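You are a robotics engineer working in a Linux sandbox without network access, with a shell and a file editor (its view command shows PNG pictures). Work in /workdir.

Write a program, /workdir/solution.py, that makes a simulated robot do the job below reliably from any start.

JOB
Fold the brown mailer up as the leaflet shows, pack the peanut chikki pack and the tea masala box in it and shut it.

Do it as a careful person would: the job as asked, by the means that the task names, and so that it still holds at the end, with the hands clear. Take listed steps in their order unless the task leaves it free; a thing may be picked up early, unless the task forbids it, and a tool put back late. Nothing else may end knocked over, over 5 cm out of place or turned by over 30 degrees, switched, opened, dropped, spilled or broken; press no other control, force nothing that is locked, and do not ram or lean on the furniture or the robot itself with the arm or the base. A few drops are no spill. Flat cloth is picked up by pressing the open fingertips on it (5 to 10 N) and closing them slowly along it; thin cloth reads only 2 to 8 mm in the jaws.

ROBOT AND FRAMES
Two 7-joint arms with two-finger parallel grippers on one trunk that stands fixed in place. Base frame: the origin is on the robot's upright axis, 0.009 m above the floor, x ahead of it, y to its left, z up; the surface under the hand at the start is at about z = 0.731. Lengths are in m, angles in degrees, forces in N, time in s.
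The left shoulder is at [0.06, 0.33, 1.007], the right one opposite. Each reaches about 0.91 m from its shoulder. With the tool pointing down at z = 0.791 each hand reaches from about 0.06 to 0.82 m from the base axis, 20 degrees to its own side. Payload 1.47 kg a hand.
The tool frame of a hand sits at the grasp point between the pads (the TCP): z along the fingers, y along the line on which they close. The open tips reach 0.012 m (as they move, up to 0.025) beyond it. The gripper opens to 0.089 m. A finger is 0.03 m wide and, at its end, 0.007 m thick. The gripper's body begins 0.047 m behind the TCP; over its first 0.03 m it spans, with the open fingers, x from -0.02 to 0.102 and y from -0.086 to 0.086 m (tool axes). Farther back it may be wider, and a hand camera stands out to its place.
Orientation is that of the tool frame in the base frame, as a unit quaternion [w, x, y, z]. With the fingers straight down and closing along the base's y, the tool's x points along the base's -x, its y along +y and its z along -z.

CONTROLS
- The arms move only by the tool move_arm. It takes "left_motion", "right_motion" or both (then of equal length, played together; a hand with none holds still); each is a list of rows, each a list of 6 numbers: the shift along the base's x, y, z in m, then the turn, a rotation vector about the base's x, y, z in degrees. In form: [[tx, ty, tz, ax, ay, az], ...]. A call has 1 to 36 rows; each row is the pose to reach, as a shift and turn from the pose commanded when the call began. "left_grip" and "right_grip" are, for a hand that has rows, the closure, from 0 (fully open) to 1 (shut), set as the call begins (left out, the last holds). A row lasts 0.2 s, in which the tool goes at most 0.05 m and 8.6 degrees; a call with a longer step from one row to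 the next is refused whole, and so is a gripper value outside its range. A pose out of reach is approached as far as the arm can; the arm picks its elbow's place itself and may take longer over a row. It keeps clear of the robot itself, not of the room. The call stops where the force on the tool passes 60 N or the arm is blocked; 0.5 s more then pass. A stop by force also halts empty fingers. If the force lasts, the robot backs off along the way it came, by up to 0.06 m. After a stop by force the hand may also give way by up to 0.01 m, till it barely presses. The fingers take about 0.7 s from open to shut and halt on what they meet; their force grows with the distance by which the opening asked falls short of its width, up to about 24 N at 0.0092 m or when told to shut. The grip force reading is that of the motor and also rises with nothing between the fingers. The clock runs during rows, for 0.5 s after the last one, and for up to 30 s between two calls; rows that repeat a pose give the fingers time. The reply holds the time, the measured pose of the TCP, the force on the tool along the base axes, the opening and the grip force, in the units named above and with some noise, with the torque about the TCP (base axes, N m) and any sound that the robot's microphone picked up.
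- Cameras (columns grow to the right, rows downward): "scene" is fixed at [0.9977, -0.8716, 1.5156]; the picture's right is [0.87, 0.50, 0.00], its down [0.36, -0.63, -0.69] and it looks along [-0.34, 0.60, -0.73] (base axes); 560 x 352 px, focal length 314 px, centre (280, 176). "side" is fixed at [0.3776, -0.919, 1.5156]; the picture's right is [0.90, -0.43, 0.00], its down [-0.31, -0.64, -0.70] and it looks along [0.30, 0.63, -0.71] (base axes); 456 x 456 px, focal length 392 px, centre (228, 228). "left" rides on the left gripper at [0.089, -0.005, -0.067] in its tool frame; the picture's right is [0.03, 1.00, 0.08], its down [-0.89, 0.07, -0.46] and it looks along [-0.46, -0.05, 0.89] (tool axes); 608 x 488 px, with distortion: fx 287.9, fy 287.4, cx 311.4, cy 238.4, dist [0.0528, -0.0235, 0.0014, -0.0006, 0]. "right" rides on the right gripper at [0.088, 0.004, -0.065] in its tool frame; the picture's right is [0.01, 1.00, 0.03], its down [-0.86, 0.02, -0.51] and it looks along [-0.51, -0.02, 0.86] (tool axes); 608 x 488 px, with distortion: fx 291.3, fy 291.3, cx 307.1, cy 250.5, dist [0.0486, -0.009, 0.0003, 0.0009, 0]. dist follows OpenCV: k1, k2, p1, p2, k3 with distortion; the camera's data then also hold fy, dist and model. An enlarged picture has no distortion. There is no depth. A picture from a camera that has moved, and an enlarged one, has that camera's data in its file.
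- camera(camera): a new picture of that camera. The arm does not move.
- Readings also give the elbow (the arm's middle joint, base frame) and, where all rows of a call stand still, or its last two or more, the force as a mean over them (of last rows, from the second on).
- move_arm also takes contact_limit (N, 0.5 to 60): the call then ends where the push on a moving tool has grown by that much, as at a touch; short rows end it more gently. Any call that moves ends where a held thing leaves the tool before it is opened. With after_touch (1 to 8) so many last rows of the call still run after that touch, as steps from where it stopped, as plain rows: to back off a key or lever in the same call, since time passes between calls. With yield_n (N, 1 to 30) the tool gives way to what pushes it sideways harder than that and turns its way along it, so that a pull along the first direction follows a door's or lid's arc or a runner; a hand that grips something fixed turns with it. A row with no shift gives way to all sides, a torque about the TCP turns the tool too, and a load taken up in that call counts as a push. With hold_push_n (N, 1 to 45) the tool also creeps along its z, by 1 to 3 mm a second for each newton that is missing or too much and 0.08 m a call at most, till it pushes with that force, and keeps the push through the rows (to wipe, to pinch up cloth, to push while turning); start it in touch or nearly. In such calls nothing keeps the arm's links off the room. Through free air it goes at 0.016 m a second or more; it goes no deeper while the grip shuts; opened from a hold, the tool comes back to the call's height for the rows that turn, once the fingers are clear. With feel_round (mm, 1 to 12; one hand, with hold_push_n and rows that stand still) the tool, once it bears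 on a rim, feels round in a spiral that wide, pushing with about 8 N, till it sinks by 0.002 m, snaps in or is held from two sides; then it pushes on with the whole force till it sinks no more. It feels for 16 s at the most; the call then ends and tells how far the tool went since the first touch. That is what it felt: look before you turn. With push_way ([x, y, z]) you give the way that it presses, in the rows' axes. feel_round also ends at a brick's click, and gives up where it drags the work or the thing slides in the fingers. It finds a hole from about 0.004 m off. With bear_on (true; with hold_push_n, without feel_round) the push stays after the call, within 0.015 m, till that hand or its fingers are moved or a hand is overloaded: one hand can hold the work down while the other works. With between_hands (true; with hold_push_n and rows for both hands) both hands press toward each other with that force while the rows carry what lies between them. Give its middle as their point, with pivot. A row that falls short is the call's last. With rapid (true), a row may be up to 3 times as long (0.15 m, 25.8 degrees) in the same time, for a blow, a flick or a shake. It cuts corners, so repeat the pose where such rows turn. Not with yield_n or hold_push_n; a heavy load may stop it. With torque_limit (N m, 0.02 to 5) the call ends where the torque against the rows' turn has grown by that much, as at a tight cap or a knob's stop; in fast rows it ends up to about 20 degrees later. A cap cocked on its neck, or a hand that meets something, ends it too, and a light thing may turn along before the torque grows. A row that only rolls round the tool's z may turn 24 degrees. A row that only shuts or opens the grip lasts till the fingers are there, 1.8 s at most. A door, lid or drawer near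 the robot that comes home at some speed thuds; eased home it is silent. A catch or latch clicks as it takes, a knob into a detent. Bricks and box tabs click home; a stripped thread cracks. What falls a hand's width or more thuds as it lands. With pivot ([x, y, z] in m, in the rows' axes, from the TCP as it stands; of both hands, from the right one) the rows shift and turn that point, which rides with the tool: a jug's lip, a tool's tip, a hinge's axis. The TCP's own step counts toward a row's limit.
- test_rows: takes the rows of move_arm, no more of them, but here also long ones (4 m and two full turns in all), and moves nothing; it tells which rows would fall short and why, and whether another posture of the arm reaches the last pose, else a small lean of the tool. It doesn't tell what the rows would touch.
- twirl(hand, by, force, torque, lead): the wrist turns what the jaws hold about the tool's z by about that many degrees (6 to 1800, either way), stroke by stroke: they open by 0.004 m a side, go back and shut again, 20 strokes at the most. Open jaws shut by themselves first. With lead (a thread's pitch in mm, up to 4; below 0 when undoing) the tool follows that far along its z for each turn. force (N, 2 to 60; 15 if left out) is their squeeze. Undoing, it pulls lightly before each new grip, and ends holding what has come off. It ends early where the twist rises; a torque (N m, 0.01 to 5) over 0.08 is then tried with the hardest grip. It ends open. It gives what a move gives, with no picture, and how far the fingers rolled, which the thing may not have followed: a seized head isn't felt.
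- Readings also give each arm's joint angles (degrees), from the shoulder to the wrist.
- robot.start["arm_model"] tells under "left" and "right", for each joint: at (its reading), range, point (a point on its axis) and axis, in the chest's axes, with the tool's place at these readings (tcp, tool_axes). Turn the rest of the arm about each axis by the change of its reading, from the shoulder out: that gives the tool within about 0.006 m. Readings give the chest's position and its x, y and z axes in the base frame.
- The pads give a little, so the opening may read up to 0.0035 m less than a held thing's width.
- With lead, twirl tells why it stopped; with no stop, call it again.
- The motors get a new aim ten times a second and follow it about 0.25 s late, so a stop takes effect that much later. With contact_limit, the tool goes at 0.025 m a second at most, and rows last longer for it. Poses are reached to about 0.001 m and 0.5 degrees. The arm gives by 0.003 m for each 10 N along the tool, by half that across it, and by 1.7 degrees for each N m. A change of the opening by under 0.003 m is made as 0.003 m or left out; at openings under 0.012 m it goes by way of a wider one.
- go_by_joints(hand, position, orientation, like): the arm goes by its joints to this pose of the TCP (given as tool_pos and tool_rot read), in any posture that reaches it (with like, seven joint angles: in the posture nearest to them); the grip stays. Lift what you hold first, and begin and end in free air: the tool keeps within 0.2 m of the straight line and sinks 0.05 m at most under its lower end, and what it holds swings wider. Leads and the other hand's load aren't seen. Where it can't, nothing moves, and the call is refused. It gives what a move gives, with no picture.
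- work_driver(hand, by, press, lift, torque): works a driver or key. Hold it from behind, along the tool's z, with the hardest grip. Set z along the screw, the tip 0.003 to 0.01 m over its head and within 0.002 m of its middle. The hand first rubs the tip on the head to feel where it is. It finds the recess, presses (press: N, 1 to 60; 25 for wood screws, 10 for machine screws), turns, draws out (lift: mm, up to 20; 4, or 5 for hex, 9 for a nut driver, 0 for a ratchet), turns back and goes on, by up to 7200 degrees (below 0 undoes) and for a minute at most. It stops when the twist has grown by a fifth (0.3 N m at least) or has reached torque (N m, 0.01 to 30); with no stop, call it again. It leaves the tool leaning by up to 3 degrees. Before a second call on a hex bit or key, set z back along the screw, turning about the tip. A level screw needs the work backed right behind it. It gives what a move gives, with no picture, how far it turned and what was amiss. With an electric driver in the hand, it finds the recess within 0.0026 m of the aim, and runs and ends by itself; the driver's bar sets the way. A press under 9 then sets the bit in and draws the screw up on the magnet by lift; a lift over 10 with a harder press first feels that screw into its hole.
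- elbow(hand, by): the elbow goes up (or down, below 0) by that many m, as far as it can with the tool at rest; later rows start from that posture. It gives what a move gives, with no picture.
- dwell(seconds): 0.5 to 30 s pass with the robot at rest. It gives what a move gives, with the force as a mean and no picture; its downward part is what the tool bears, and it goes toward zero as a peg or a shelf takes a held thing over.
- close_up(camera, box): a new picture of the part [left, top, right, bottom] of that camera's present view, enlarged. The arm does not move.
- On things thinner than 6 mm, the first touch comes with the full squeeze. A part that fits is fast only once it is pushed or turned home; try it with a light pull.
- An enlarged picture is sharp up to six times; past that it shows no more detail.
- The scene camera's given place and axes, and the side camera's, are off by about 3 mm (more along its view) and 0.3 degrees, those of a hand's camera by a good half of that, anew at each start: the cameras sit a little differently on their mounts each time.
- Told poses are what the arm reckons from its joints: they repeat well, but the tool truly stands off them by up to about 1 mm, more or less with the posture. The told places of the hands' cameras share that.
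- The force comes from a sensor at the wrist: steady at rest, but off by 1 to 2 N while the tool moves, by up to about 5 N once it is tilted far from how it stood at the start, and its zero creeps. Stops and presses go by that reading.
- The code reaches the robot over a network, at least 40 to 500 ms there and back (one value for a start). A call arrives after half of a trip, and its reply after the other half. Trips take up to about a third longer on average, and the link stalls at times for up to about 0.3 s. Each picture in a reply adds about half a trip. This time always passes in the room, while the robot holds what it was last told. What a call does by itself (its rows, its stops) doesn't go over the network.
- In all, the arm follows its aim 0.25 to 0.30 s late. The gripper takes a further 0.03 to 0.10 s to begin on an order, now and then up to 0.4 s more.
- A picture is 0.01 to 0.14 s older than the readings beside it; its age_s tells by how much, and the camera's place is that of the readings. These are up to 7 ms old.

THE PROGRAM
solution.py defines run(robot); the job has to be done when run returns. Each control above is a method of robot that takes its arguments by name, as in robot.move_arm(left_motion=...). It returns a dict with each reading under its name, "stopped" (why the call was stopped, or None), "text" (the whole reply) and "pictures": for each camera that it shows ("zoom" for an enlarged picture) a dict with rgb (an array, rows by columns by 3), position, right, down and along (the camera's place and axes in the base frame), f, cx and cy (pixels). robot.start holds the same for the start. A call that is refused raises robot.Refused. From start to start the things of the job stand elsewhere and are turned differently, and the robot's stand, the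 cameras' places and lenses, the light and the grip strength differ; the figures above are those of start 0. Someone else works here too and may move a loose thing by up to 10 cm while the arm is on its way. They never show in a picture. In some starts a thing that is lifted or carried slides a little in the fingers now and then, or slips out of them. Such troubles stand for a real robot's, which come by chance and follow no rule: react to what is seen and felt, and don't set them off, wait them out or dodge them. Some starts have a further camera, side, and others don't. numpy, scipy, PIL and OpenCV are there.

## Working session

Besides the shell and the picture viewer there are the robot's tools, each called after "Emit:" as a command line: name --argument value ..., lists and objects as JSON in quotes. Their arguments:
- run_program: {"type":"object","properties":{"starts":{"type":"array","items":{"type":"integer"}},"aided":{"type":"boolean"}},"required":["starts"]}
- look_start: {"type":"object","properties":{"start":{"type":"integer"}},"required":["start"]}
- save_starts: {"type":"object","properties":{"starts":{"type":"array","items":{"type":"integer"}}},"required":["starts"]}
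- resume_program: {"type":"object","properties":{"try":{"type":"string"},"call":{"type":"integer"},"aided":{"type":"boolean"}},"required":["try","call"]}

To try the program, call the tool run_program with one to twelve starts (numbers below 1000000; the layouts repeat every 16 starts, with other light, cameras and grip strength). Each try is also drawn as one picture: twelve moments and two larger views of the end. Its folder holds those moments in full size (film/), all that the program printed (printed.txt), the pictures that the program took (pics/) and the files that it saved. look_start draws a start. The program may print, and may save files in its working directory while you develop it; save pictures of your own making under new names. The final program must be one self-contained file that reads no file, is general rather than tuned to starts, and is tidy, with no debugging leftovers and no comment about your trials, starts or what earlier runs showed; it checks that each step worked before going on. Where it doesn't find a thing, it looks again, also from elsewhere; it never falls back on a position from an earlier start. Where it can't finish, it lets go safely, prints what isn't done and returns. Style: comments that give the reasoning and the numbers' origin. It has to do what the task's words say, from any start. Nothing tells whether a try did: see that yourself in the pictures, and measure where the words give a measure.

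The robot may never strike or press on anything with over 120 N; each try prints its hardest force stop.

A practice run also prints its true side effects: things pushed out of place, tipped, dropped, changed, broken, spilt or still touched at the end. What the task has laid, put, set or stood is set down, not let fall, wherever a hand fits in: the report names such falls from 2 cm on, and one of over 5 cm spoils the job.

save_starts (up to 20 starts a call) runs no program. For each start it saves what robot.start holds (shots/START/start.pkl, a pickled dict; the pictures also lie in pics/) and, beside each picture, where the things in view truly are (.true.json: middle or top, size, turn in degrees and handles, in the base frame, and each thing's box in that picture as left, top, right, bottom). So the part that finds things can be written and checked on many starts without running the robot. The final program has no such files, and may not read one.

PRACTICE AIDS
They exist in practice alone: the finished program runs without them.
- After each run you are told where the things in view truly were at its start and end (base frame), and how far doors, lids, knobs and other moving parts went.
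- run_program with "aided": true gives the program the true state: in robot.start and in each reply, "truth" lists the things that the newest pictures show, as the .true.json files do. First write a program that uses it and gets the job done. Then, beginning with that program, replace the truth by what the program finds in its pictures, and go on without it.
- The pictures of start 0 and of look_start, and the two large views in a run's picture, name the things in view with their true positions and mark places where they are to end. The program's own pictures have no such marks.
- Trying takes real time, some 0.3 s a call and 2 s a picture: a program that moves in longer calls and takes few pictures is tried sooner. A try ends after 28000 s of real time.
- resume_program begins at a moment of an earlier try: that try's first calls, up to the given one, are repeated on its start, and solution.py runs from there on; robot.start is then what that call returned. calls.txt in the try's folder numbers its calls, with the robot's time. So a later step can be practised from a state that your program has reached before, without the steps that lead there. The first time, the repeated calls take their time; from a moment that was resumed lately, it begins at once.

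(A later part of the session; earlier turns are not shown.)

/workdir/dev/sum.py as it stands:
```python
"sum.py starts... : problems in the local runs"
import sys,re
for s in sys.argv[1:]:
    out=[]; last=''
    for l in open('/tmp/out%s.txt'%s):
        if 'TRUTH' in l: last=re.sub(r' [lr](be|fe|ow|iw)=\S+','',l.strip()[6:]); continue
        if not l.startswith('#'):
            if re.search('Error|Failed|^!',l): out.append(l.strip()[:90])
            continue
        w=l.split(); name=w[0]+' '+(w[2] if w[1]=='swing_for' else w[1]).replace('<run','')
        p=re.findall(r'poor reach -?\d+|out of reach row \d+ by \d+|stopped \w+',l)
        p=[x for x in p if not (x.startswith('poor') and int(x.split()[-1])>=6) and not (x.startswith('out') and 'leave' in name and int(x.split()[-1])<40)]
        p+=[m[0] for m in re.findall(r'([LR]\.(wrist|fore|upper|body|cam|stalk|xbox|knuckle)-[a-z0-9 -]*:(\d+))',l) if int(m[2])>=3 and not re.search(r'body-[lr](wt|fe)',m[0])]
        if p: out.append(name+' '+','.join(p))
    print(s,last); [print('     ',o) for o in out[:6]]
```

```bash
cd /workdir; cat dev/p3_job.py
```

```text
# ---------------------------------------------------------------- holding the blank

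@contextmanager
def holding(hand, spot, grip, height=CARD):
    """The hand presses the blank down at `spot` while the other one works."""
    way_in = [tip_on(np.array([*spot, height + w]), W, grip) for w in (97, 3)]
    hand.enter(way_in, staying=True)
    force = min(38, 21 / hand.give()[2, 2])
    if not (hand.bear(3 * W, within=12) and hand.bear(force * W, within=6)):
        raise Failed('the mailer could not be held down')
    yield
    hand.let_up()
    hand.leave(*way_in[::-1])




# ---------------------------------------------------------------- folding

def crease(hand, poses, **options):
    """Bend a crease past its goal and hold it there: the card takes some seconds to set."""
    hand.go(*poses, **options)
    hand.robot.dwell(seconds=4)
    SPY('top')


def prise(hand, panel, edge, camera, push, spring, then=(), roll=0.0):
    """Crease a flap that lies flat on the table: a pad squeezes against its free edge and lifts it by friction."""
    out, opening = heading(camera + 90), 75.0
    grip = turn(heading(camera), -5.5) @ turn(out, -roll) @ tool(camera)

    def edge_at(angle):
        shift, axes = panel_place(panel, {panel: angle})
        return shift + axes @ (*edge, 0.0), axes

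    beside = tip_on(np.array([*edge, 0.0]) + 7 * out, W, grip, opening, [-1])
    hand.enter([moved(beside, 70 * W), moved(beside, 2 * W)], then, grip=opening)
    down = 3 * W if hand.bear(3 * W, within=3) else 0 * W
    hand.shift(-3 * out, step=3, settle=2)
    if not hand.bear(push * out + down, within=8):
        raise Failed(f'the edge of the {panel} was not felt')
    start, give = hand.aim[0] + hand.give() @ hand.force - edge_at(0)[0], hand.give()
    arc = []
    for angle in (2, *range(5, 56, 5)):
        point, axes = edge_at(angle)
        arc.append((start + point - give @ axes @ (push * out - spring * min(1, angle / 10) * W), grip))
    hand.go(*arc, settle=2)
    lifted = hand.force[2] < 0 or hand.force @ out > 1
    return lifted


def by_the_wing(start, end):
    return [pinching('left lid wing', (176, 106), {'back wall': wall, 'left lid wing': 45}, tool(0, 0, 90), 0)
            for wall, in between([start], [end])]


def by_the_flap(start, end, v=77):
    poses = []
    for wall, in between([start], [end]):
        shift, axes = panel_place('lid flap', {'back wall': wall})
        poses.append(put(shift + axes @ (232, v, -CARD / 2), tool(15 - 0.7 * wall, 28 - 0.14 * wall, 52), (-15.5, -40, tip_z(80) - 24)))
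    return poses


def take_wing(hand):
    arc = by_the_wing(0, 55)
    under = [tip_on(np.array([176, v, 2.0]), W, arc[0][1], 60, [-1]) for v in (140, 116)]
    prise(hand, 'left lid wing', (188, 136), 0, 6, 1.7, under + arc + by_the_flap(12, 133), roll=10)
    hand.go(moved(hand.aim, (0, 35, 0)), moved(under[0], (0, 10, 15)), *under, grip=60, step=15)
    hand.go(arc[0], grip=0, step=5, settle=3)


def square_up(hand):
    """Draw the blank round by its wing, to where both arms reach it alike. It stays well within 30 degrees and 5 cm of its place."""
    mailer = hand.mailer
    twist, shift = -np.clip(mailer.yaw, -19, 19), np.array([570, 0, mailer.origin[2]]) - mailer.origin
    shift *= min(1, 18 / np.linalg.norm(shift))
    hand.go(*[(hand.axes.T @ shift * part + turn(W, hand.side * twist * part) @ hand.aim[0], turn(W, hand.side * twist * part) @ hand.aim[1])
              for part in np.linspace(0, 1, 12)])
    mailer.origin, mailer.yaw = mailer.origin + shift, mailer.yaw + twist


def raise_back_wall(hand):
    hand.go(*by_the_wing(0, 55), *by_the_wing(55, 22), settle=2)
    hand.go(hand.aim, moved(hand.aim, (0, 45, 0)), *by_the_flap(12, 12, 150), by_the_flap(12, 12)[0], grip=80)
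    crease(hand, by_the_flap(12, 133))
    hand.leave(*by_the_flap(133, 55), *by_the_flap(55, 55, 160))


def flatten_wing(hand):
    def at(wall, wing, v=112):
        return pinching('left lid wing', (178, v), {'back wall': wall, 'left lid wing': wing}, tool(0, 0, 90), -30)
    way_in = [moved(at(68, 24, 175), 40 * W), at(68, 24, 160), at(68, 24)]
    bend = [at(*folds) for folds in between((68, 24), (100, 24), (100, -22))]
    way_out = [at(78, 0), at(78, 0, 160), moved(at(78, 15, 180), 40 * W)]
    hand.enter(way_in, bend + way_out, grip=60)
    hand.go(bend[0], grip=0, settle=2)
    crease(hand, bend)
    hand.go(at(100, 0), at(89, 0), way_out[0])
    hand.go(way_out[0], grip=50)
    hand.leave(*way_out)


def behind_front_wall():
    under = [tip_on(np.array([u, 32, w]), W, tool(90, front), 60, [-1]) for u, w, front in ((-128, 40, 8), (-122, 2, 25), (-106, 2, 25))]
    return under + [behind('front wall', (-104, 32), {'front wall': wall}, tool(90, front, out), 60, [-1])
                    for wall, front, out in between((22, 25, 0), (60, 15, 12), (135, 6, 15))]


def prise_front_wall(hand):
    path = behind_front_wall()
    prise(hand, 'front wall', (-117, 32), 90, 10, 2.9, path)
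    hand.go(*path[:2], grip=60, step=15)


def raise_front_wall(hand):
    path = behind_front_wall()
    crease(hand, path[2:], step=15)
    hand.leave(*path[:6:-1], moved(path[7], (-30, 0, 20)), moved(path[7], (-40, 0, 80)))


def fold_back_ear(hand):
    wall = hand.mailer.folds['back wall']

    def grip(round_, lean):
        return turn(V, 90 - wall) @ turn(W, round_) @ tool(0, out=lean)

    def hooked(ear, v):
        shift, axes = panel_place('left back ear', {'back wall': wall, 'left back ear': ear})
        return put(shift + axes @ (96, v, 0), grip(52, 55), (-15.5, 0, tip_z(0) - 20))

    path = [hooked(ear, v) for ear, v in between((-10, 155), (-10, 139), (45, 137))]
    path += [behind('left back ear', (79, v), {'back wall': wall, 'left back ear': ear}, grip(round_, lean))
             for ear, v, round_, lean in between((55, 122, 52, 52), (95, 120, 60, 40), (160, 127, 80, 45))]
    hand.enter([moved(path[0], (-40, 50, 70)), path[0]], path)
    crease(hand, path, step=15)
    hand.leave(*path[:-13:-1], moved(path[-12], (0, 25, 0)), moved(path[-12], (-30, 60, 70)))


def fold_front_ear(hand):
    wall = hand.mailer.folds['front wall']
    path = [behind('left front ear', (-79, 126), {'front wall': wall, 'left front ear': ear}, tool(0, 90 - wall + front, 22))
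            for ear, front in between((-20, 3), (90, 0), (163, -10))]
    hand.enter([moved(path[0], (-40, 20, 70)), path[0]], path)
    crease(hand, path, step=15)
    hand.leave(*path[:-13:-1], moved(path[-12], (0, 25, 0)), moved(path[-12], (-20, 40, 70)))


def on_the_ears(walls, part):
    lean = np.maximum(walls - 55, 7) + part * (88 - walls)  # of the line from a wall's crease to the fingertip
    u, w = (-1, 1) * (54 - 64 * sin(lean)), 64 * cos(lean) - 1.5
    opening = np.hypot(u[1] - u[0], w[1] - w[0]) - 6
    return tips_at((u.mean(), 84, w.mean()), tool(90, np.degrees(np.arctan2(w[1] - w[0], u[1] - u[0]))), opening), opening


@contextmanager
def holding_ears(hand):
    helper, walls = hand.other, np.array([hand.mailer.folds['front wall'], hand.mailer.folds['back wall']])
    pose, opening = on_the_ears(walls, 0)
    above = [moved(pose, (-50, 0, 90)), moved(pose, (0, 0, 15))]
    helper.enter(above, grip=opening)
    for part in np.linspace(0, 1, 6):
        pose, opening = on_the_ears(walls, part)
        helper.go(pose, grip=opening, step=6); SPY('pressed', ('scene', 'left', 'right'))
    pinch = tips_at((8, 89.5, 31), tool(0, 35), CARD)
    way_in = [moved(pinch, (-60, 0, 110)), moved(pinch, (-15, 0, 55)), pinch]
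    hand.enter(way_in, grip=24, staying=True)
    hand.go(pinch, grip=0, settle=2)
    helper.leave(moved(pose, (-3, 0, 30)), above[0])
    hand.bear(30 * W, within=6)
    yield
    hand.let_up()
    hand.go(hand.aim, grip=24)
    hand.leave(*way_in[::-1])


def behind_side_wall(*keys):
    return [behind('left inner wall', (0, 163.3 + along), {'left outer wall': outer, 'left wall top': top, 'left inner wall': inner},
                   tool(0, front, out), 40, [-1]) for outer, top, inner, along, front, out in between(*keys)]


def raise_outer_wall(hand):
    under = [tip_on(np.array([0, v, w]), W, tool(0, 27, 42), 60, [-1]) for v, w in ((240, 17), (230, 2), (212, 2))]
    lift = behind_side_wall((5, 15, 23, 42, 27, 42), (25, 15, 25, 37, 25, 45), (88, 15, 25, 38, 25, 45), (96, 60, 35, 45, 25, 35))
    prise(hand, 'left wall top', (0, 223.5), 0, 6, 1.7, under + lift)
    SPY('prised')
    hand.go(moved(hand.aim, (0, 35, 0)), *under, grip=60, step=15)
    crease(hand, lift, grip=40, step=18)
    back = behind_side_wall((96, 60, 35, 45, 25, 35), (35, 20, 15, 45, 25, 45))
    hand.leave(*back, moved(back[-1], (0, 60, 50)))


def astride(opening, out, w=21.0, gap=-2.0):
    return put((1, 94.5 + gap, w), tool(0, 35, out), (-13, -opening / 2, tip_z(opening)))


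def lock_inner_wall(hand):
    roll = [astride(50, *key) for key in between((52, 43, 20), (52, 41, 5), (44, 21, 5), (40, 21, -2), (27, 21, -2))]
    pinch = between((46, 19, 21), (42, 10, 21), (32, -4, 18), (26, -3, 13), (21, -2, 12), every=9)
    shut = astride(10, 0, 16, 0)
    hand.enter([moved(roll[0], (0, 110, 5))], [*roll, shut], grip=50)
    hand.clicked = False
    hand.go(*roll[:3], step=12)
    hand.go(*roll[3:], step=5)
    SPY('roll')
    for opening, out, w in pinch:
        hand.go(astride(opening, out, w), grip=opening, step=6)
    for _ in range(15):
        hand.go(shut, grip=0, settle=15)
        SPY('shut')
        if hand.opening < 11:
            break
    hand.bear(15 * W, within=8) and hand.bear(26 * W, within=8); SPY('preload')
    hand.go(hand.aim, grip=10, settle=3)
    hand.go(hand.aim, settle=3); SPY('eased')
    if not hand.clicked:
        hand.bear(28 * W, within=12); SPY('down')
    hand.let_up()
    hand.go(hand.aim, grip=24, settle=2)
    SPY('open')
    hand.leave(shut, moved(shut, (-20, 0, 80)))


# ---------------------------------------------------------------- the lid

def holding_box(hand):
    return holding(hand, (-32, 89), tool(90, 10, 15), RIDGE)


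def fold_flap(hand):
    def at(flap, v=60):
        return pinching('lid flap', (252, v), {'back wall': 87, 'lid flap': flap}, tool(0, 0, 90), -20)
    way_in = [moved(at(0, 150), 10 * W), at(0)]
    bend = [at(flap) for flap, in between([0], [115])]
    hand.enter(way_in, bend, grip=70)
    hand.go(bend[0], grip=0, settle=2)
    crease(hand, bend)
    hand.go(*bend[:8:-1])
    hand.go(hand.aim, grip=30)
    hand.leave(moved(hand.aim, (-30, 90, 0)))


def fold_wing(hand):
    path = [behind('left lid wing', (163, 124), {'back wall': wall, 'lid': lid, 'left lid wing': wing}, turn(W, round_) @ tool(90, 0, 62))
            for wall, lid, wing, round_ in between((82, -3, -15, 0), (90, 3, 30, 0), (88, 0, 90, 20), (83, -4, 163, 62))]
    hand.enter([moved(path[0], (0, 50, 30)), path[0]], path)
    crease(hand, path, step=15)
    hand.leave(*path[:-13:-1], moved(path[-12], (-10, 50, 10)))


def over_the_crease(lid, flap, front, opening=38):
    """The pose with one fingertip on the lid and the other on its flap."""
    folds, grip = {'back wall': 87, 'lid': lid, 'lid flap': flap}, tool(90, front)
    shift, flap_axes = panel_place('lid flap', folds)
    normals = np.array([panel_place('lid', folds)[1][:, 2], flap_axes[:, 2], V])
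    on_lid = np.linalg.solve(normals, (-CARD / 2, -CARD / 2 + opening * normals[1] @ grip[:, 1], 0))
    return put(shift + flap_axes @ (221, 0, 0) + on_lid, grip, (0, opening / 2, tip_z(opening)))


def shut_lid(hand):
    path = [over_the_crease(*key) for key in between((0, 100, -3), (35, 108, 16), (55, 118, 28), (67, 116, 36), (73, 104, 36), every=4)]
    def on_lid(lid, front):
        shift, axes = panel_place('lid', {'back wall': 87, 'lid': lid})
        return put(shift + axes @ (192, 0, -CARD / 2), tool(90, front), (0, 27, tip_z(54)))
    hand.enter([moved(path[0], (8, 0, 70)), moved(path[0], (8, 0, 30))], path, grip=38)
    hand.go(moved(path[0], 8 * U), *path[:10], step=8); SPY('wings in')
    hand.go(*path[10:15], step=8); SPY('tucked')
    hand.go(*path[15:], step=8); SPY('entered')
    hand.go(on_lid(75, 30), grip=54)
    hand.go(on_lid(84, 30), on_lid(92, 30), step=5, settle=2); SPY('down')
    hand.go(moved(hand.aim, (-10, 0, 60))); SPY('free')
    press = tip_on(np.array([-35, 0, RIDGE]), W, tool(90, 10))
    hand.go(moved(press, 50 * W), moved(press, 3 * W), grip=0, step=10, settle=2)
    hand.bear(10 * W, within=9); hand.robot.dwell(seconds=4); SPY('pressed home')
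    hand.leave(moved(press, 50 * W))
```

```bash
cd /workdir; cat dev/exp.py; cat dev/exp4.py; cat dev/mk.sh; cat dev/shim.py
```

```text
def run(robot):
    robot, mailer, near, far = begin(robot); T = lambda t: true_state(robot, mailer, ('scene', 'left', 'right'), tag=t)
    with holding(far, (145, 55), tool(0, 30, 10)): take_wing(near)
    square_up(near); log('!expected', mailer.origin, mailer.yaw); T('squared')
    with holding(far, (-38, 55), tool(90, 38, 18)): raise_back_wall(near); flatten_wing(near); T('back')
    with holding(far, (22, -20), tool(90, 8, 40)): prise_front_wall(near)
    with holding(far, (27, 35), tool(115, 0, 12)):
        raise_front_wall(near); T('front raised')
        fold_back_ear(near)
        fold_front_ear(near); T('ears')
    with holding(near, (0, 50), tool(90, 3, 12)):
        fold_back_ear(far)
        fold_front_ear(far); T('ears')
        raise_outer_wall(far); T('outer')
    with holding_ears(near): T('held'); lock_inner_wall(far)
    T('locked')
    with holding(far, (0, 50), tool(90, 3, 12)):
        raise_outer_wall(near); T('outer')
        lock_inner_wall(near)
    T('locked')
def run(robot):
    loc = getattr(robot, 'local', 0) is True
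    if loc:
        robot.preset({'bw':(88,131),'fw':(88,131),'lbe':90,'lfe':90,'rbe':90,'rfe':90,'low':(90,95),'row':(90,95),'lwt':(88,95),'rwt':(88,95),'liw':(92.5,108),'riw':(92.5,108)})
        b = robot.d.body('base')
        for n, v in (('peanut chikki pack', .045), ('tea masala box', -.017)):
            q = robot.m.jnt_qposadr[robot.m.body(n).jntadr[0]]; robot.d.qpos[q:q + 7] = np.r_[b.xpos + b.xmat.reshape(3, 3) @ (.003, v, .014), b.xquat]
    robot, mailer, near, far = begin(robot, loc); T = lambda t: true_state(robot, mailer, ('scene', 'left', 'right'), tag=t); T('')
    with holding_box(far):
        fold_flap(near); T('flap')
        fold_wing(near); T('wing')
    with holding_box(near):
        fold_wing(far); T('wing')
    zoom(near, (0, 0, 90), 130)
    shut_lid(far); T('shut'); zoom(near, (0, 0, 50), 100)
    robot.dwell(seconds=20); T('end')
cd /workdir; cat dev/p1_core.py $(ls dev/p2_eyes.py 2>/dev/null) dev/p3_job.py dev/shim.py dev/armmodel.py ${1:-dev/exp.py} > solution.py; python3 -m py_compile solution.py


# ================================================================ dev shim
np.set_printoptions(precision=1, suppress=True, linewidth=200)
LOG = open('log.txt', 'w')
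def log(*a): print(*a, file=LOG, flush=True)
def short(n): return ''.join(w[0] for w in n.split())
import sys
class Spy:
    def __init__(s, robot):
        s.r = robot; s.Refused = robot.Refused; s.hands = {}; s.verbose = vars(robot).get("verbose", 1); s.start = dict(robot.start)
        if 'left_tool_pos' not in s.start: s.start.update(robot.dwell(seconds=.5))
        s.start.setdefault('arm_model', ARM_MODEL); s.start.setdefault('chest position', [0, 0, 1.007])
    def __getattr__(s, n): return getattr(s.r, n)
def _wrap(name):
    f = getattr(Hand, name)
    def g(self, *a, **k):
        r = f(self, *a, **k); fr = sys._getframe(1); names = []
        while fr and len(names) < 3: names.append(fr.f_code.co_name); fr = fr.f_back
        txt = [l[:260] for l in self.reply['text'].split('\n') if l and not l.startswith(('time_s', 'left_', 'right_', 'chest', 'left joints', 'right joints', 'stops so far'))]
        hits = ''
        if name == 'swing_for' and (self.dbg[0] < 12 or self.robot.verbose > 1): txt.append('poor reach %.0f %s' % (self.dbg[0], np.round(self.dbg[1])))
        if getattr(self.robot.r, 'local', 0) is True:
            hits = ' '.join('%s-%s:%.0f' % (*kk, v) for kk, v in self.robot.r.hits.items() if v > .2 and (kk[0][0] == self.name[0].upper() or kk[0][2:] not in ('finger', 'pad'))); self.robot.r.hits = {}
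        if self.robot.verbose > 1 or txt or (self.robot.verbose and 'bear' not in names and 'let_up' not in names and (hits or names[0] not in ('enter', 'leave'))):
            log('#%d' % self.robot.r._n, name if name != 'go' else '', '<'.join(n for n in names[:2] if n not in ('g', 'shift')), self.name[0], self.pose[0], 'F', self.force, 'o%.0f' % self.opening, txt or '', hits)
        return r
    setattr(Hand, name, g)
_wrap('go'); _wrap('swing_for')
CAMS = {}; DIGITS = 0
def zoom(hand, P, half=110, camera='scene'):
    if getattr(hand.robot.r, 'local', 0) is True: return
    try:
        if camera not in CAMS: CAMS.update(hand.robot.camera(camera=camera)['pictures'])
    except hand.robot.Refused: return
    cam = CAMS[camera]; d = hand.to_base((np.array(P, float), np.eye(3)))[0] / 1000 - cam['position']; w = d @ cam['along']
    c = np.array([cam['cx'] + cam['f'] * (d @ cam['right']) / w, cam['cy'] + cam['f'] * (d @ cam['down']) / w]); H, Wd = cam['rgb'].shape[:2]
    r = half / 1000 * cam['f'] / w; rx = r * Wd / H
    hand.robot.close_up(camera=camera, box=[max(0, int(c[0] - rx)), max(0, int(c[1] - r)), min(Wd, int(c[0] + rx)), min(H, int(c[1] + r))])
def true_state(robot, mailer, cams=('scene',), tag='', take=True):
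    th = {}
    for c in cams:
        rep = robot.camera(camera=c); CAMS.update(rep['pictures'])
        for t in rep['truth']: th[t['name'].replace('brown mailer ', '')] = t
    folds = dict(mailer.folds); folds.update({n: t['now'] for n, t in th.items() if n in folds})
    a, b = [], []
    for n, t in th.items():
        if n in folds and PANELS[n][0] == 'base' or (n in folds and ('wall' in n or n in ('lid', 'lid flap')) and abs(folds[PANELS[n][0]]) < 1 and abs(folds.get(PANELS[PANELS[n][0]][0], 0)) < 1):
            a.append(PANELS[n][1]); b.append(t['pivot'])
    if 'brown mailer' in th: a.append((0, 0)); b.append(th['brown mailer']['centre'])
    origin, yaw = mailer.origin, mailer.yaw
    if len(a) > 1:
        b = np.array(b) * 1000; za = np.array(a, float) @ [1, 1j]; zb = b[:, :2] @ [1, 1j]
        q = ((zb - zb.mean()) * np.conj(za - za.mean())).sum(); q /= abs(q); o = zb.mean() - q * za.mean()
        origin, yaw = np.array([o.real, o.imag, mailer.origin[2] or b[:, 2].mean() - 1.5]), np.degrees(np.angle(q))
    log('  TRUTH', tag, '#%d' % robot.r._n, ' '.join('%s=%.*f' % (short(n), DIGITS, t['now']) for n, t in sorted(th.items()) if n in folds and abs(t['now']) > 1.5), '|', origin, '%.1f' % yaw)
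    if take: mailer.origin, mailer.yaw, mailer.folds = origin, yaw, folds
    return th
def begin(robot, home=True):
    robot = Spy(robot); mailer = Mailer(); true_state(robot, mailer, [c for c in ('scene', 'side', 'left', 'right') if c != 'side' or c in robot.start['pictures']])
    global SPY; SPY = lambda t='', cams=('scene',): true_state(robot, mailer, cams, t, take=False)
    L, R = Hand(robot, mailer, 'left'), Hand(robot, mailer, 'right'); L.other, R.other = R, L
    if home:
        for h in sorted((L, R), key=lambda h: -h.side * h.to_base((STANDBY, np.eye(3)))[0][1]): h.swing_for([(STANDBY, tool(90))])
    near, far = sorted((L, R), key=lambda h: np.linalg.norm(h.to_base((np.array([176, 136, 0]), np.eye(3)))[0] - h.arm.points[0]))
    return robot, mailer, near, far
```

```bash
cd /workdir; cat dev/sim.py; cat dev/loc.py; cat dev/all.sh dev/f.sh dev/log.sh
```

```text
"""My own rough model of the cell, for designing motions (not used by the solution)."""
import numpy as np, mujoco, pickle, json, glob, cv2
from scipy.spatial.transform import Rotation as Rot
from PIL import Image
f=lambda a:' '.join('%.6g'%x for x in np.ravel(a))
class Refused(Exception): pass
def things(s):
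    th={}
    for fn in glob.glob('/workdir/shots/%d/pics/*.true.json'%s):
        for t in json.load(open(fn))['things']: th[t['name']]=t
    return th
def panels():
    P={}
    rect=lambda a,b,c,d:[(a,c),(b,c),(b,d),(a,d)]
    P['base']=(None,None,None,[rect(-54,54,-83.8,83.8)]+[rect(a,b,s*c,s*d) for s in (1,-1) for a,b,c,d in ((-54,54,89,93),(-17,17,83,90))],0)
    P['front wall']=('base',(-54,0),(0,1),[rect(-106,-54,-90,90),rect(-117,-106,11,90),rect(-117,-106,-90,-11)],180)
    P['back wall']=('base',(54,0),(0,-1),[rect(54,117,-90,90)],180)
    P['lid']=('back wall',(117,0),(0,-1),[rect(117,221,-81,81)],164)
    P['lid flap']=('lid',(221,0),(0,-1),[[(221,77),(260,77),(272,71),(278,58),(278,-58),(272,-71),(260,-77),(221,-77)]],154)
    for n,s in (('left ',1),('right ',-1)):
        m=lambda p,k=1:[(k*a,s*b) for a,b in p]
        ear=[(57,90),(114.5,90),(113,115),(99.5,139.5),(61,139.5),(57,135.5)]
        P[n+'front ear']=('front wall',(-85,90*s),(s,0),[m(ear,-1)],57)
        P[n+'back ear']=('back wall',(85,90*s),(s,0),[m(ear)],57)
        P[n+'outer wall']=('base',(0,93*s),(s,0),[m([(54,93),(55.5,100),(55.5,156),(-55.5,156),(-55.5,100),(-54,93)])],108)
        P[n+'wall top']=(n+'outer wall',(0,156*s),(s,0),[m(rect(-51.5,51.5,156,163.3))],103)
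        P[n+'inner wall']=(n+'wall top',(0,163.3*s),(s,0),[m([(51,163.3),(48.5,223.5),(-48.5,223.5),(-51,163.3)]),m(rect(20,37,220,227.3)),m(rect(-37,-20,220,227.3))],102)
        P[n+'lid wing']=('lid',(170,81*s),(s,0),[m([(119.5,81),(121,92),(128,106),(144,123),(163,136),(197,136),(215,81)])],95)
    return P
def build(s,mu_pad,mu_card,pose=None,away=0):
    st=pickle.load(open('/workdir/shots/%d/start.pkl'%s,'rb')); th=things(s); meshes=[]; eq=[]; act=[]
    def mesh(v):
        meshes.append('<mesh name="m%d" vertex="%s"/>'%(len(meshes),f(np.array(v)/1000))); return 'type="mesh" mesh="m%d"'%(len(meshes)-1)
    zt=th['brown mailer']['foot_top_z'][0]; c=th['brown mailer']['centre']; yaw=th['brown mailer']['yaw']+90
    if pose: c=pose[:2]; yaw=pose[2]
    P=panels()
    def panel(n):
        par,piv,ax,polys,L=P[n]
        x='<body name="%s" %s>'%(n,'pos="%s" euler="0 0 %g"'%(f([c[0],c[1],zt+.0015]),yaw) if par is None else '')
        x+='<freejoint/>' if par is None else '<joint name="%s" pos="%s 0" axis="%s 0" range="-100 172" armature="2e-5" damping="%g" frictionloss="%g" solreffriction=".004 1" solimpfriction=".999 .9999 .001" solimplimit=".99 .999 .001" solreflimit=".004 1"/>'%(n,f(np.array(piv)/1000),f(ax),L*3e-5,L*1.15e-4)
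        for i,p in enumerate(polys): x+='<geom name="%s:%d" %s density="170" friction="%g" rgba=".75 .58 .36 1"/>'%(n,i,mesh([(a,b,z) for a,b in p for z in (-1.5,1.5)]),mu_card)
        return x+''.join(panel(k) for k in P if P[k][0]==n)+'</body>'
    w='<geom name="table" type="plane" size="2 2 1" pos="0 0 %g" friction=".3" rgba=".45 .47 .5 1"/>'%zt+panel('base')
    for n,col in (('peanut chikki pack','.9 .4 .1 1'),('tea masala box','.1 .4 .2 1')):
        t=th[n]
        if away: t['centre']=[.58,np.sign(t['centre'][1]-c[1])*.4+c[1]]
        w+='<body name="%s" pos="%s" euler="0 0 %g"><freejoint/><geom name="%s" type="box" size="%s" mass=".06" friction=".4" rgba="%s"/></body>'%(n,f([t['centre'][0],t['centre'][1],zt+t['size'][2]/2]),t['yaw'],n,f(np.array(t['size'])/2),col)
    for h,bit in (('left',2),('right',4)):
        m=st['arm_model'][h]; pt=np.array(m['point'])+[0,0,1.007]; tcp=np.array(m['tcp'])+[0,0,1.007]
        R=Rot.from_matrix(np.array(m['tool_axes']).T); q=R.as_quat()[[3,0,1,2]]; zax=R.as_matrix()[:,2]
        col='contype="%d" conaffinity="%d"'%(bit,7-bit); W=col+' rgba=".9 .9 .9 1" mass="0" friction=".5"'; B=col+' rgba=".2 .2 .2 1" friction=".6"'
        for i in range(7):
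            w+='<body name="%s%d" gravcomp="1"><inertial pos="%s" mass="1" diaginertia=".003 .003 .003"/><joint name="%s%d" pos="%s" axis="%s" ref="%g" armature=".1"/>'%(h,i,f(pt[i]),h,i,f(pt[i]),f(m['axis'][i]),m['at'][i])
            kp=[1500,1500,1000,1000,1000,800,800][i]*.88; act.append('<position joint="%s%d" kp="%g" kv="%g"/>'%(h,i,kp,kp*.1))
            if i==2: w+='<geom name="%s upper" type="capsule" fromto="%s %s" size=".055" %s/>'%(h,f(pt[1]),f(pt[3]),W)
            if i==4: w+='<geom name="%s fore" type="capsule" fromto="%s %s" size=".05" %s/>'%(h,f(pt[3]),f(pt[5]),W)
            if i==5: w+='<geom name="%s wrist" type="capsule" fromto="%s %s" size=".042" %s/>'%(h,f(pt[6]-.03*zax),f(pt[6]-.11*zax),W)
        w+='<body name="%s tool" gravcomp="1" pos="%s" quat="%s"><inertial pos="0 0 0" mass="1" diaginertia=".003 .003 .003"/>'%(h,f(tcp),f(q))
        for a,k in zip(np.eye(3),(5900,5900,3000)): w+='<joint type="slide" axis="%s" stiffness="%g" damping="%g"/>'%(f(a),k,k*.05)
        for a in np.eye(3): w+='<joint axis="%s" stiffness="34" damping="2"/>'%f(a)
        w+='<body gravcomp="1">'
        for i,(x,y,z0,z1) in enumerate(((20,44,-47,-56),(22,51,-56,-85),(26,49,-85,-112),(33,33,-112,-150))): w+='<geom name="%s %d body" type="box" size="%s" pos="0 0 %g" %s/>'%(h,i,f(np.array([x,y,(z0-z1)/2])/1000),(z0+z1)/2000,W.replace('mass="0"','mass=".02"'))
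        w+='<geom name="%s cam" type="box" size=".012 .012 .012" pos=".094 0 -.078" euler="0 -29 0" mass="0" %s/><geom name="%s stalk" type="capsule" size=".006" fromto=".09 0 -.08 .03 0 -.115" mass="0" %s/>'%(h,B,h,B)
        w+='<geom name="%s xbox" type="box" size=".012 .021 .021" pos="-.047 0 -.095" mass="0" %s/>'%(h,B)
        for k in (1,-1):
            n='%s f%d'%(h,k); yz=lambda p:[(a*x,k*y,z) for x,y,z in p for a in (1,-1)]
            w+='<body gravcomp="1"><joint name="%s" pos="0 %g -.0909" axis="%d 0 0" armature=".005" damping=".1"/><geom name="%s knuckle" %s mass=".03" %s/>'%(n,k*.035,k,n,mesh(yz([(6,35,-97),(6,83,-75),(6,86,-69),(6,76,-45),(6,66,-46),(6,32,-86)])),B)
            w+='<body gravcomp="1"><joint name="%sb" pos="0 %g -.04886" axis="%d 0 0" armature=".005"/><inertial pos="0 0 0" mass=".01" diaginertia="1e-5 1e-5 1e-5"/>'%(n,k*.070465,-k)
            y0=44.45; t=11.7
            w+='<body gravcomp="1"><joint pos="0 %g -.034" axis="%d 0 0" range="0 45" stiffness=".1" springref="-17" armature=".002" damping=".01" solreflimit=".004 1" solimplimit=".99 .999 .001"/>'%(k*.0555,k)
            w+='<geom name="%s finger" %s mass=".04" %s/>'%(n,mesh(yz([(12,y0+1,t),(12,y0+6,t),(15.5,y0+1,t-4),(15.5,y0+6,t-4),(5,y0+13,t-9),(8,y0+13,t-14),(15.5,y0+1,t-40),(15.5,y0+6,t-40),(8,y0+4,t-50),(8,y0+31,t-57),(8,y0+24,t-67),(8,y0+31,t-65)])),B)
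            w+='<geom name="%s pad" type="box" size=".015 .002 .0185" pos="0 %g %g" mass="0" %s rgba=".35 .2 .2 1" friction="%g" priority="1"/></body></body></body>'%(n,k*(y0+2)/1000,(t-1.2-18.5)/1000,col,mu_pad)
            eq.append('<joint joint1="%sb" joint2="%s" solref=".004 1" solimp=".99 .999 .001"/>'%(n,n))
        eq.append('<joint joint1="%s f-1" joint2="%s f1" solref=".004 1" solimp=".99 .999 .001"/>'%(h,h))
        act.append('<position joint="%s f1" kp="30" kv=".5" forcerange="-2.5 2.5"/>'%h)
        w+='</body>'*9
    for n in ('left','right'): eq.append('<connect name="%s latch" body1="%s inner wall" body2="base" anchor="0 0 0" active="false" solref=".004 1" solimp=".98 .99 .001"/>'%(n,n))
    xml='<mujoco><option timestep=".002" integrator="implicitfast" cone="elliptic" impratio="20"/><default><geom solref=".004 1" solimp=".99 .998 .001"/></default><asset>%s</asset><worldbody>%s</worldbody><equality>%s</equality><actuator>%s</actuator></mujoco>'%(''.join(meshes),w,''.join(eq),''.join(act))
    return mujoco.MjModel.from_xml_string(xml),st,P,th
HANDS=('left','right')
class Robot:
    Refused=Refused; local=True; trace=None
    def __init__(s,start,keep=.62,stiff=1.,mu_pad=.9,mu_card=.4,pose=None,away=0,top=1.):
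        s.m,s.st,s.P,s.th=build(start,mu_pad,mu_card,pose,away); m=s.m; s.d=mujoco.MjData(m); s.k=mujoco.MjData(m); s._n=0
        s.names=[n for n in s.P if n!='base']; s.jid=np.array([m.joint(n).id for n in s.names]); s.qa=m.jnt_qposadr[s.jid]
        s.My=np.array([s.P[n][4]*(top if 'top' in n else 1) for n in s.names])*1e-3*stiff; s.keep=keep; s.mx=np.zeros(len(s.names)); s.mn=s.mx.copy(); s.peak=s.mx.copy()
        s.aq={h:m.jnt_qposadr[m.joint(h+'0').id]+np.arange(7) for h in HANDS}; s.av={h:m.jnt_dofadr[m.joint(h+'0').id]+np.arange(7) for h in HANDS}
        s.q={h:s.d.qpos[s.aq[h]].copy() for h in HANDS}; s.g={h:0. for h in HANDS}; s.gt=dict(s.g)
        s.rng=np.radians(s.st['arm_model']['left']['range']); s.hits={}; s.frames=[]; s.F={h:np.zeros(3) for h in HANDS}; s.film=None
        s.gn=[m.geom(i).name for i in range(m.ngeom)]; s.side=np.array([(m.geom_contype[i]==2)+2*(m.geom_contype[i]==4) for i in range(m.ngeom)])
        s.tick(5); s.cmd={h:s.fk(h,s.q[h]) for h in HANDS}
        s.start=dict(s.read(),arm_model=s.st['arm_model'],pictures=s.st['pictures'])
    def preset(s,folds):
        "creases as if bent and at rest"
        for n,a in folds.items():
            i=[''.join(w[0] for w in x.split()) for x in s.names].index(n); s.d.qpos[s.qa[i]]=np.radians(a[0] if type(a)==tuple else a)
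            s.mx[i]=np.radians(a[1] if type(a)==tuple else a/s.keep+20); s.mn[i]=s.keep*(s.mx[i]-.35)
        mujoco.mj_forward(s.m,s.d); s.tick(20)
    def fk(s,h,q):
        s.k.qpos[s.aq[h]]=q; mujoco.mj_kinematics(s.m,s.k); b=s.k.body(h+' tool'); return b.xpos.copy(),b.xmat.reshape(3,3).copy()
    def ik(s,h,p,R,q,it=12):
        q=q.copy(); j=s.m.joint(h+'0').id
        for _ in range(it):
            p0,R0=s.fk(h,q); e=np.r_[(p-p0)/.3,Rot.from_matrix(R@R0.T).as_rotvec()]
            if np.abs(e).max()<2e-5: break
            ax=s.k.xaxis[j:j+7]; J=np.vstack([np.cross(ax,p0-s.k.xanchor[j:j+7]).T/.3,ax.T])
            d=J.T@np.linalg.solve(J@J.T+1e-3*np.eye(6),e); q=np.clip(q+d*min(1,.2/np.abs(d).max()),s.rng[:,0],s.rng[:,1])
        return q,np.linalg.norm(e)*.3
    def tick(s,n):
        m,d=s.m,s.d; y=np.radians(20)
        for _ in range(n):
            for i,h in enumerate(HANDS):
                s.g[h]+=np.clip(s.gt[h]-s.g[h],-.025,.025); d.ctrl[8*i:8*i+7]=s.q[h]; d.ctrl[8*i+7]=s.g[h]
            for _ in range(2):
                a=d.qpos[s.qa]; s.mx=np.maximum(s.mx,np.abs(a)); r=s.keep*np.maximum(s.mx-y,0)
                s.mn+=(np.maximum(s.keep*(a-y)-s.mn,0)-np.maximum(s.mn-np.maximum(a+.45,0),0))*.01/1.1
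                s.mn=np.maximum(s.mn,.84*s.keep*(a-.24)); m.qpos_spring[s.qa]=s.mn; m.jnt_stiffness[s.jid]=s.My/np.maximum(s.mx-r,.2)
                mujoco.mj_step(m,d,5)
            for n_,k in (('left',1),('right',-1)):
                e=m.equality(n_+' latch').id
                if not d.eq_active[e]:
                    b=d.body(n_+' inner wall'); c=d.body('base'); loc=np.array([0,k*.2235,0]); p=c.xmat.reshape(3,3).T@(b.xpos+b.xmat.reshape(3,3)@loc-c.xpos)
                    if .0845<k*p[1]<.089 and p[2]<.0041:
                        m.eq_data[e,:3]=loc; m.eq_data[e,3:6]=p; d.eq_active[e]=1; s.sound='click, click'
            s.F={h:np.zeros(3) for h in HANDS}; f6=np.zeros(6); G=d.contact.geom
            for i in np.nonzero(s.side[G].sum(1))[0] if d.ncon else []:
                mujoco.mj_contactForce(m,d,i,f6); F=d.contact.frame[i].reshape(3,3).T@f6[:3]; a,b=G[i]
                if s.side[a]: s.F[HANDS[s.side[a]-1]]-=F
                if s.side[b]: s.F[HANDS[s.side[b]-1]]+=F
                if not s.side[a]: a,b=b,a
                key=(s.gn[a][0].upper()+'.'+s.gn[a].split()[-1],''.join(x[0] for x in s.gn[b].split()) if ' ' in s.gn[b] and not s.side[b] else s.gn[b].split(':')[0]); s.hits[key]=max(s.hits.get(key,0),f6[0])
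            if s.film and d.time>=s.film[0]: s.film[0]=d.time+s.film[1]; s.snap(*s.film[2:])
    def angles(s): return dict(zip(s.names,np.degrees(s.d.qpos[s.qa])))
    def truth(s):
        out=[]
        for n,b,dy in (('brown mailer','base',-90),('peanut chikki pack',)*2+(0,),('tea masala box',)*2+(0,)):
            b=s.d.body(b); R=b.xmat.reshape(3,3); sz=s.th[n]['size']
            out.append(dict(name=n,centre=b.xpos.tolist(),size=sz,yaw=np.degrees(np.arctan2(R[1,0],R[0,0]))+dy,tilt=np.degrees(np.arccos(min(1,R[2,2]))),foot_top_z=[b.xpos[2]-sz[2]/2,b.xpos[2]+sz[2]/2]))
        for n,a in s.angles().items():
            b=s.d.body(n); out.append(dict(name='brown mailer '+n,now=a,pivot=(b.xpos+b.xmat.reshape(3,3)@np.r_[s.P[n][1],0]/1000).tolist()))
        return out
    def read(s,stopped=None,note=''):
        r=dict(stopped=stopped,time_s=s.d.time,pictures={},truth=s.truth())
        if getattr(s,'sound',None): note+='\nheard: '+s.sound; s.sound=None
        for h in HANDS:
            b=s.d.body(h+' tool'); r[h+'_tool_pos']=b.xpos.tolist(); r[h+'_tool_rot']=b.xquat.tolist(); r[h+'_ft_force']=s.F[h].tolist()
            a=s.d.joint(h+' f1').qpos[0]; r[h+'_opening']=2*(.055*np.sin(.7008-a)+.035-.026015); r[h+'_joint angles']=np.degrees(s.d.qpos[s.aq[h]]).round(1).tolist(); r[h+'_grasp_force']=0
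        r['text']=note; return r
    def move_arm(s,left_motion=None,right_motion=None,left_grip=None,right_grip=None,contact_limit=None,**kw):
        s._n+=1; rows={h:np.array(r,float) for h,r in zip(HANDS,(left_motion,right_motion)) if r is not None}; note=''; stopped=None
        for h,g in zip(HANDS,(left_grip,right_grip)):
            if g is not None:
                assert h in rows and 0<=g<=1
                s.gt[h]=.7008-np.arcsin(((1-g)*.0889/2-.008985)/.055)+(.08 if g>=1 else 0)*0
        for h,r in rows.items():
            assert len(r)<=36; r=np.vstack([np.zeros(6),r]); R=Rot.from_rotvec(r[:,3:],degrees=True)
            if np.linalg.norm(np.diff(r[:,:3],axis=0),axis=1).max()>.05 or np.degrees((R[1:]*R[:-1].inv()).magnitude()).max()>8.6: raise Refused('step')
        c0=dict(s.cmd); F0=dict(s.F)
        for i in range(len(next(iter(rows.values())))):
            q0=dict(s.q); q1={}; n=10; prev=dict(s.cmd)
            for h,r in rows.items():
                s.cmd[h]=(c0[h][0]+r[i,:3],Rot.from_rotvec(r[i,3:],degrees=True).as_matrix()@c0[h][1]); q1[h],e=s.ik(h,*s.cmd[h],s.q[h],25)
                if e>.002: note='%s hand out of reach row %d by %.0f q %s'%(h,i,e*1000,np.degrees(q1[h]).round())
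                n=max(n,int(np.abs(q1[h]-q0[h]).max()/.03))
                if contact_limit: n=max(n,int(np.linalg.norm(s.cmd[h][0]-prev[h][0])/.0005))
            for k in range(1,n+1):
                for h in rows: s.q[h]=q0[h]+(q1[h]-q0[h])*k/n
                s.tick(1)
                if max(np.linalg.norm(s.F[h]) for h in HANDS)>60: stopped='force'
                if contact_limit and max(np.linalg.norm(s.F[h]-F0[h]) for h in rows)>contact_limit: stopped='touch'
                if stopped: break
            if s.trace and s.trace[0]<=s._n<=s.trace[1] and i%s.trace[2]==0: print(' ',s._n,i,*[(s.d.body('base').xmat.reshape(3,3).T@s.F[h]).round(1) for h in rows],' '.join('%s=%.0f'%(''.join(w[0] for w in n.split()),a) for n,a in s.angles().items() if abs(a)>1))
            if stopped:
                for h in HANDS: s.q[h]=s.d.qpos[s.aq[h]].copy(); s.cmd[h]=s.fk(h,s.q[h])
                note+=' stopped '+stopped; break
        if 'reach' in note:
            for h in rows: s.cmd[h]=s.fk(h,s.q[h])
        s.tick(25)
        while any(abs(s.g[h]-s.gt[h])>1e-6 for h in HANDS): s.tick(10)
        return s.read(stopped,note)
    def go_by_joints(s,hand,position,orientation,like=None):
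        s._n+=1; h=hand; R=Rot.from_quat(np.array(orientation)[[1,2,3,0]]).as_matrix(); q0=s.q[h]
        q1,e=s.ik(h,np.array(position),R,q0 if like is None else np.radians(like),100)
        if e>.002: raise Refused('no way')
        n=int(np.abs(q1-q0).max()/.03)+5
        for k in range(1,n+1): s.q[h]=q0+(q1-q0)*k/n; s.tick(1)
        s.cmd[h]=(np.array(position),R); s.tick(25); return s.read()
    def dwell(s,seconds): s._n+=1; s.tick(int(min(seconds,4)*50)); return s.read()
    def camera(s,camera): s._n+=1; return dict(truth=s.truth(),pictures={})
    def close_up(s,**k): s._n+=1; return {}
    def snap(s,label='',az=-120,el=25,dist=.9,at=(0,0,.07),fov=.5,size=(320,256)):
        b=s.d.body('base'); Rb=b.xmat.reshape(3,3); yaw=np.arctan2(Rb[1,0],Rb[0,0]); az=np.radians(az)+yaw; el=np.radians(el)
        back=np.array([np.cos(az)*np.cos(el),np.sin(az)*np.cos(el),np.sin(el)]); right=np.array([-np.sin(az),np.cos(az),0]); up=np.cross(back,right)
        W,H=size; x,y=np.meshgrid((np.arange(W)-W/2)/W*fov,(H/2-np.arange(H))/W*fov); v=(-back+x[...,None]*right+y[...,None]*up).reshape(-1,3); v/=np.linalg.norm(v,axis=1)[:,None]
        gid=np.zeros(W*H,np.int32); ds=np.zeros(W*H); nr=np.zeros(W*H*3)
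        mujoco.mj_multiRay(s.m,s.d,b.xpos+Rb@np.array(at)+dist*back,v.ravel(),None,True,-1,gid,ds,nr,W*H,5.)
        nr=nr.reshape(-1,3); l=back*.5+np.array([0,0,.7])+right*.35; sh=.4+.6*np.abs(nr@l/np.linalg.norm(l))
        im=(s.m.geom_rgba[gid,:3]*sh[:,None]*255*(gid>=0)[:,None]).reshape(H,W,3); g=s.m.geom_bodyid[gid].reshape(H,W)
        im[:-1,:-1][(g[:-1,:-1]!=g[1:,:-1])|(g[:-1,:-1]!=g[:-1,1:])]*=.55; im=im.astype(np.uint8)
        cv2.putText(im,'%s %.1f'%(label,s.d.time),(3,13),0,.45,(255,255,0),1); s.frames.append(im)
    def sheet(s,cols=4,out='/workdir/dev/a.png'):
        fr=s.frames+[s.frames[0]*0]*(-len(s.frames)%cols); Image.fromarray(np.vstack([np.hstack(fr[i:i+cols]) for i in range(0,len(fr),cols)])).save(out)
"run solution.py in my local sim: loc.py START [film t0 dt n az el] ; options k=v"
import sys,os; sys.path.insert(0,'/workdir/dev'); sys.path.insert(0,'/workdir'); os.makedirs('/tmp/loc%s'%sys.argv[1],exist_ok=True); os.chdir('/tmp/loc%s'%sys.argv[1])
import sim, solution, traceback
kw={a.split('=')[0]:eval(a.split('=')[1]) for a in sys.argv[2:] if '=' in a}; film=kw.pop('film',None); quiet=kw.pop('q',0); since=kw.pop('since',0)
v=kw.pop('v',1); sim.Robot.trace=kw.pop('trace',None); until=kw.pop('until',9999); sim.Robot.opt=kw.pop('opt',{}); r=sim.Robot(int(sys.argv[1]),**kw); r.verbose=v
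if 1:
    mv=r.move_arm
    def move(**k):
        if r._n>=until: raise KeyboardInterrupt
        r.film=[r.d.time+film[2]*.5,film[2],str(r._n+1),*film[3:]] if film and film[0]<=r._n+1<=film[1] else None
        return mv(**k)
    r.move_arm=move
try: solution.run(r)
except KeyboardInterrupt: pass
except Exception: traceback.print_exc(limit=-2)
for l in open('log.txt'):
    if l[0]=='#' and (int(l[1:].split()[0])<since or quiet and not any(x in l for x in ('reach','stopped','.knuckle','.body','.cam','.xbox','.stalk','.wrist','.fore','.upper'))): continue
    print(l.rstrip()[:230])
print('t',r.d.time)
if r.frames: r.frames=r.frames[:20]; r.sheet(4)
# all.sh "starts" options... : local sim on several layouts, two at a time
cd /workdir; S=$1; shift
echo $S | tr ' ' '\n' | OMP_NUM_THREADS=1 OPENBLAS_NUM_THREADS=1 xargs -P2 -I{} sh -c "python3 dev/loc.py {} $* > /tmp/out{}.txt 2>&1"
python3 dev/sum.py $S
grep -v pressed | sed 's/ [lr][bf]e=[^ ]*//g; s/<[a-z_<>]*//' | cut -c1-${1:-150}
cd /workdir; d=$(ls -d runs/* | sort -t/ -k2 -n | tail -1); echo $d; cat $d/log.txt | cut -c1-${1:-400}; tail -5 $d/printed.txt | cut -c1-300; date
```

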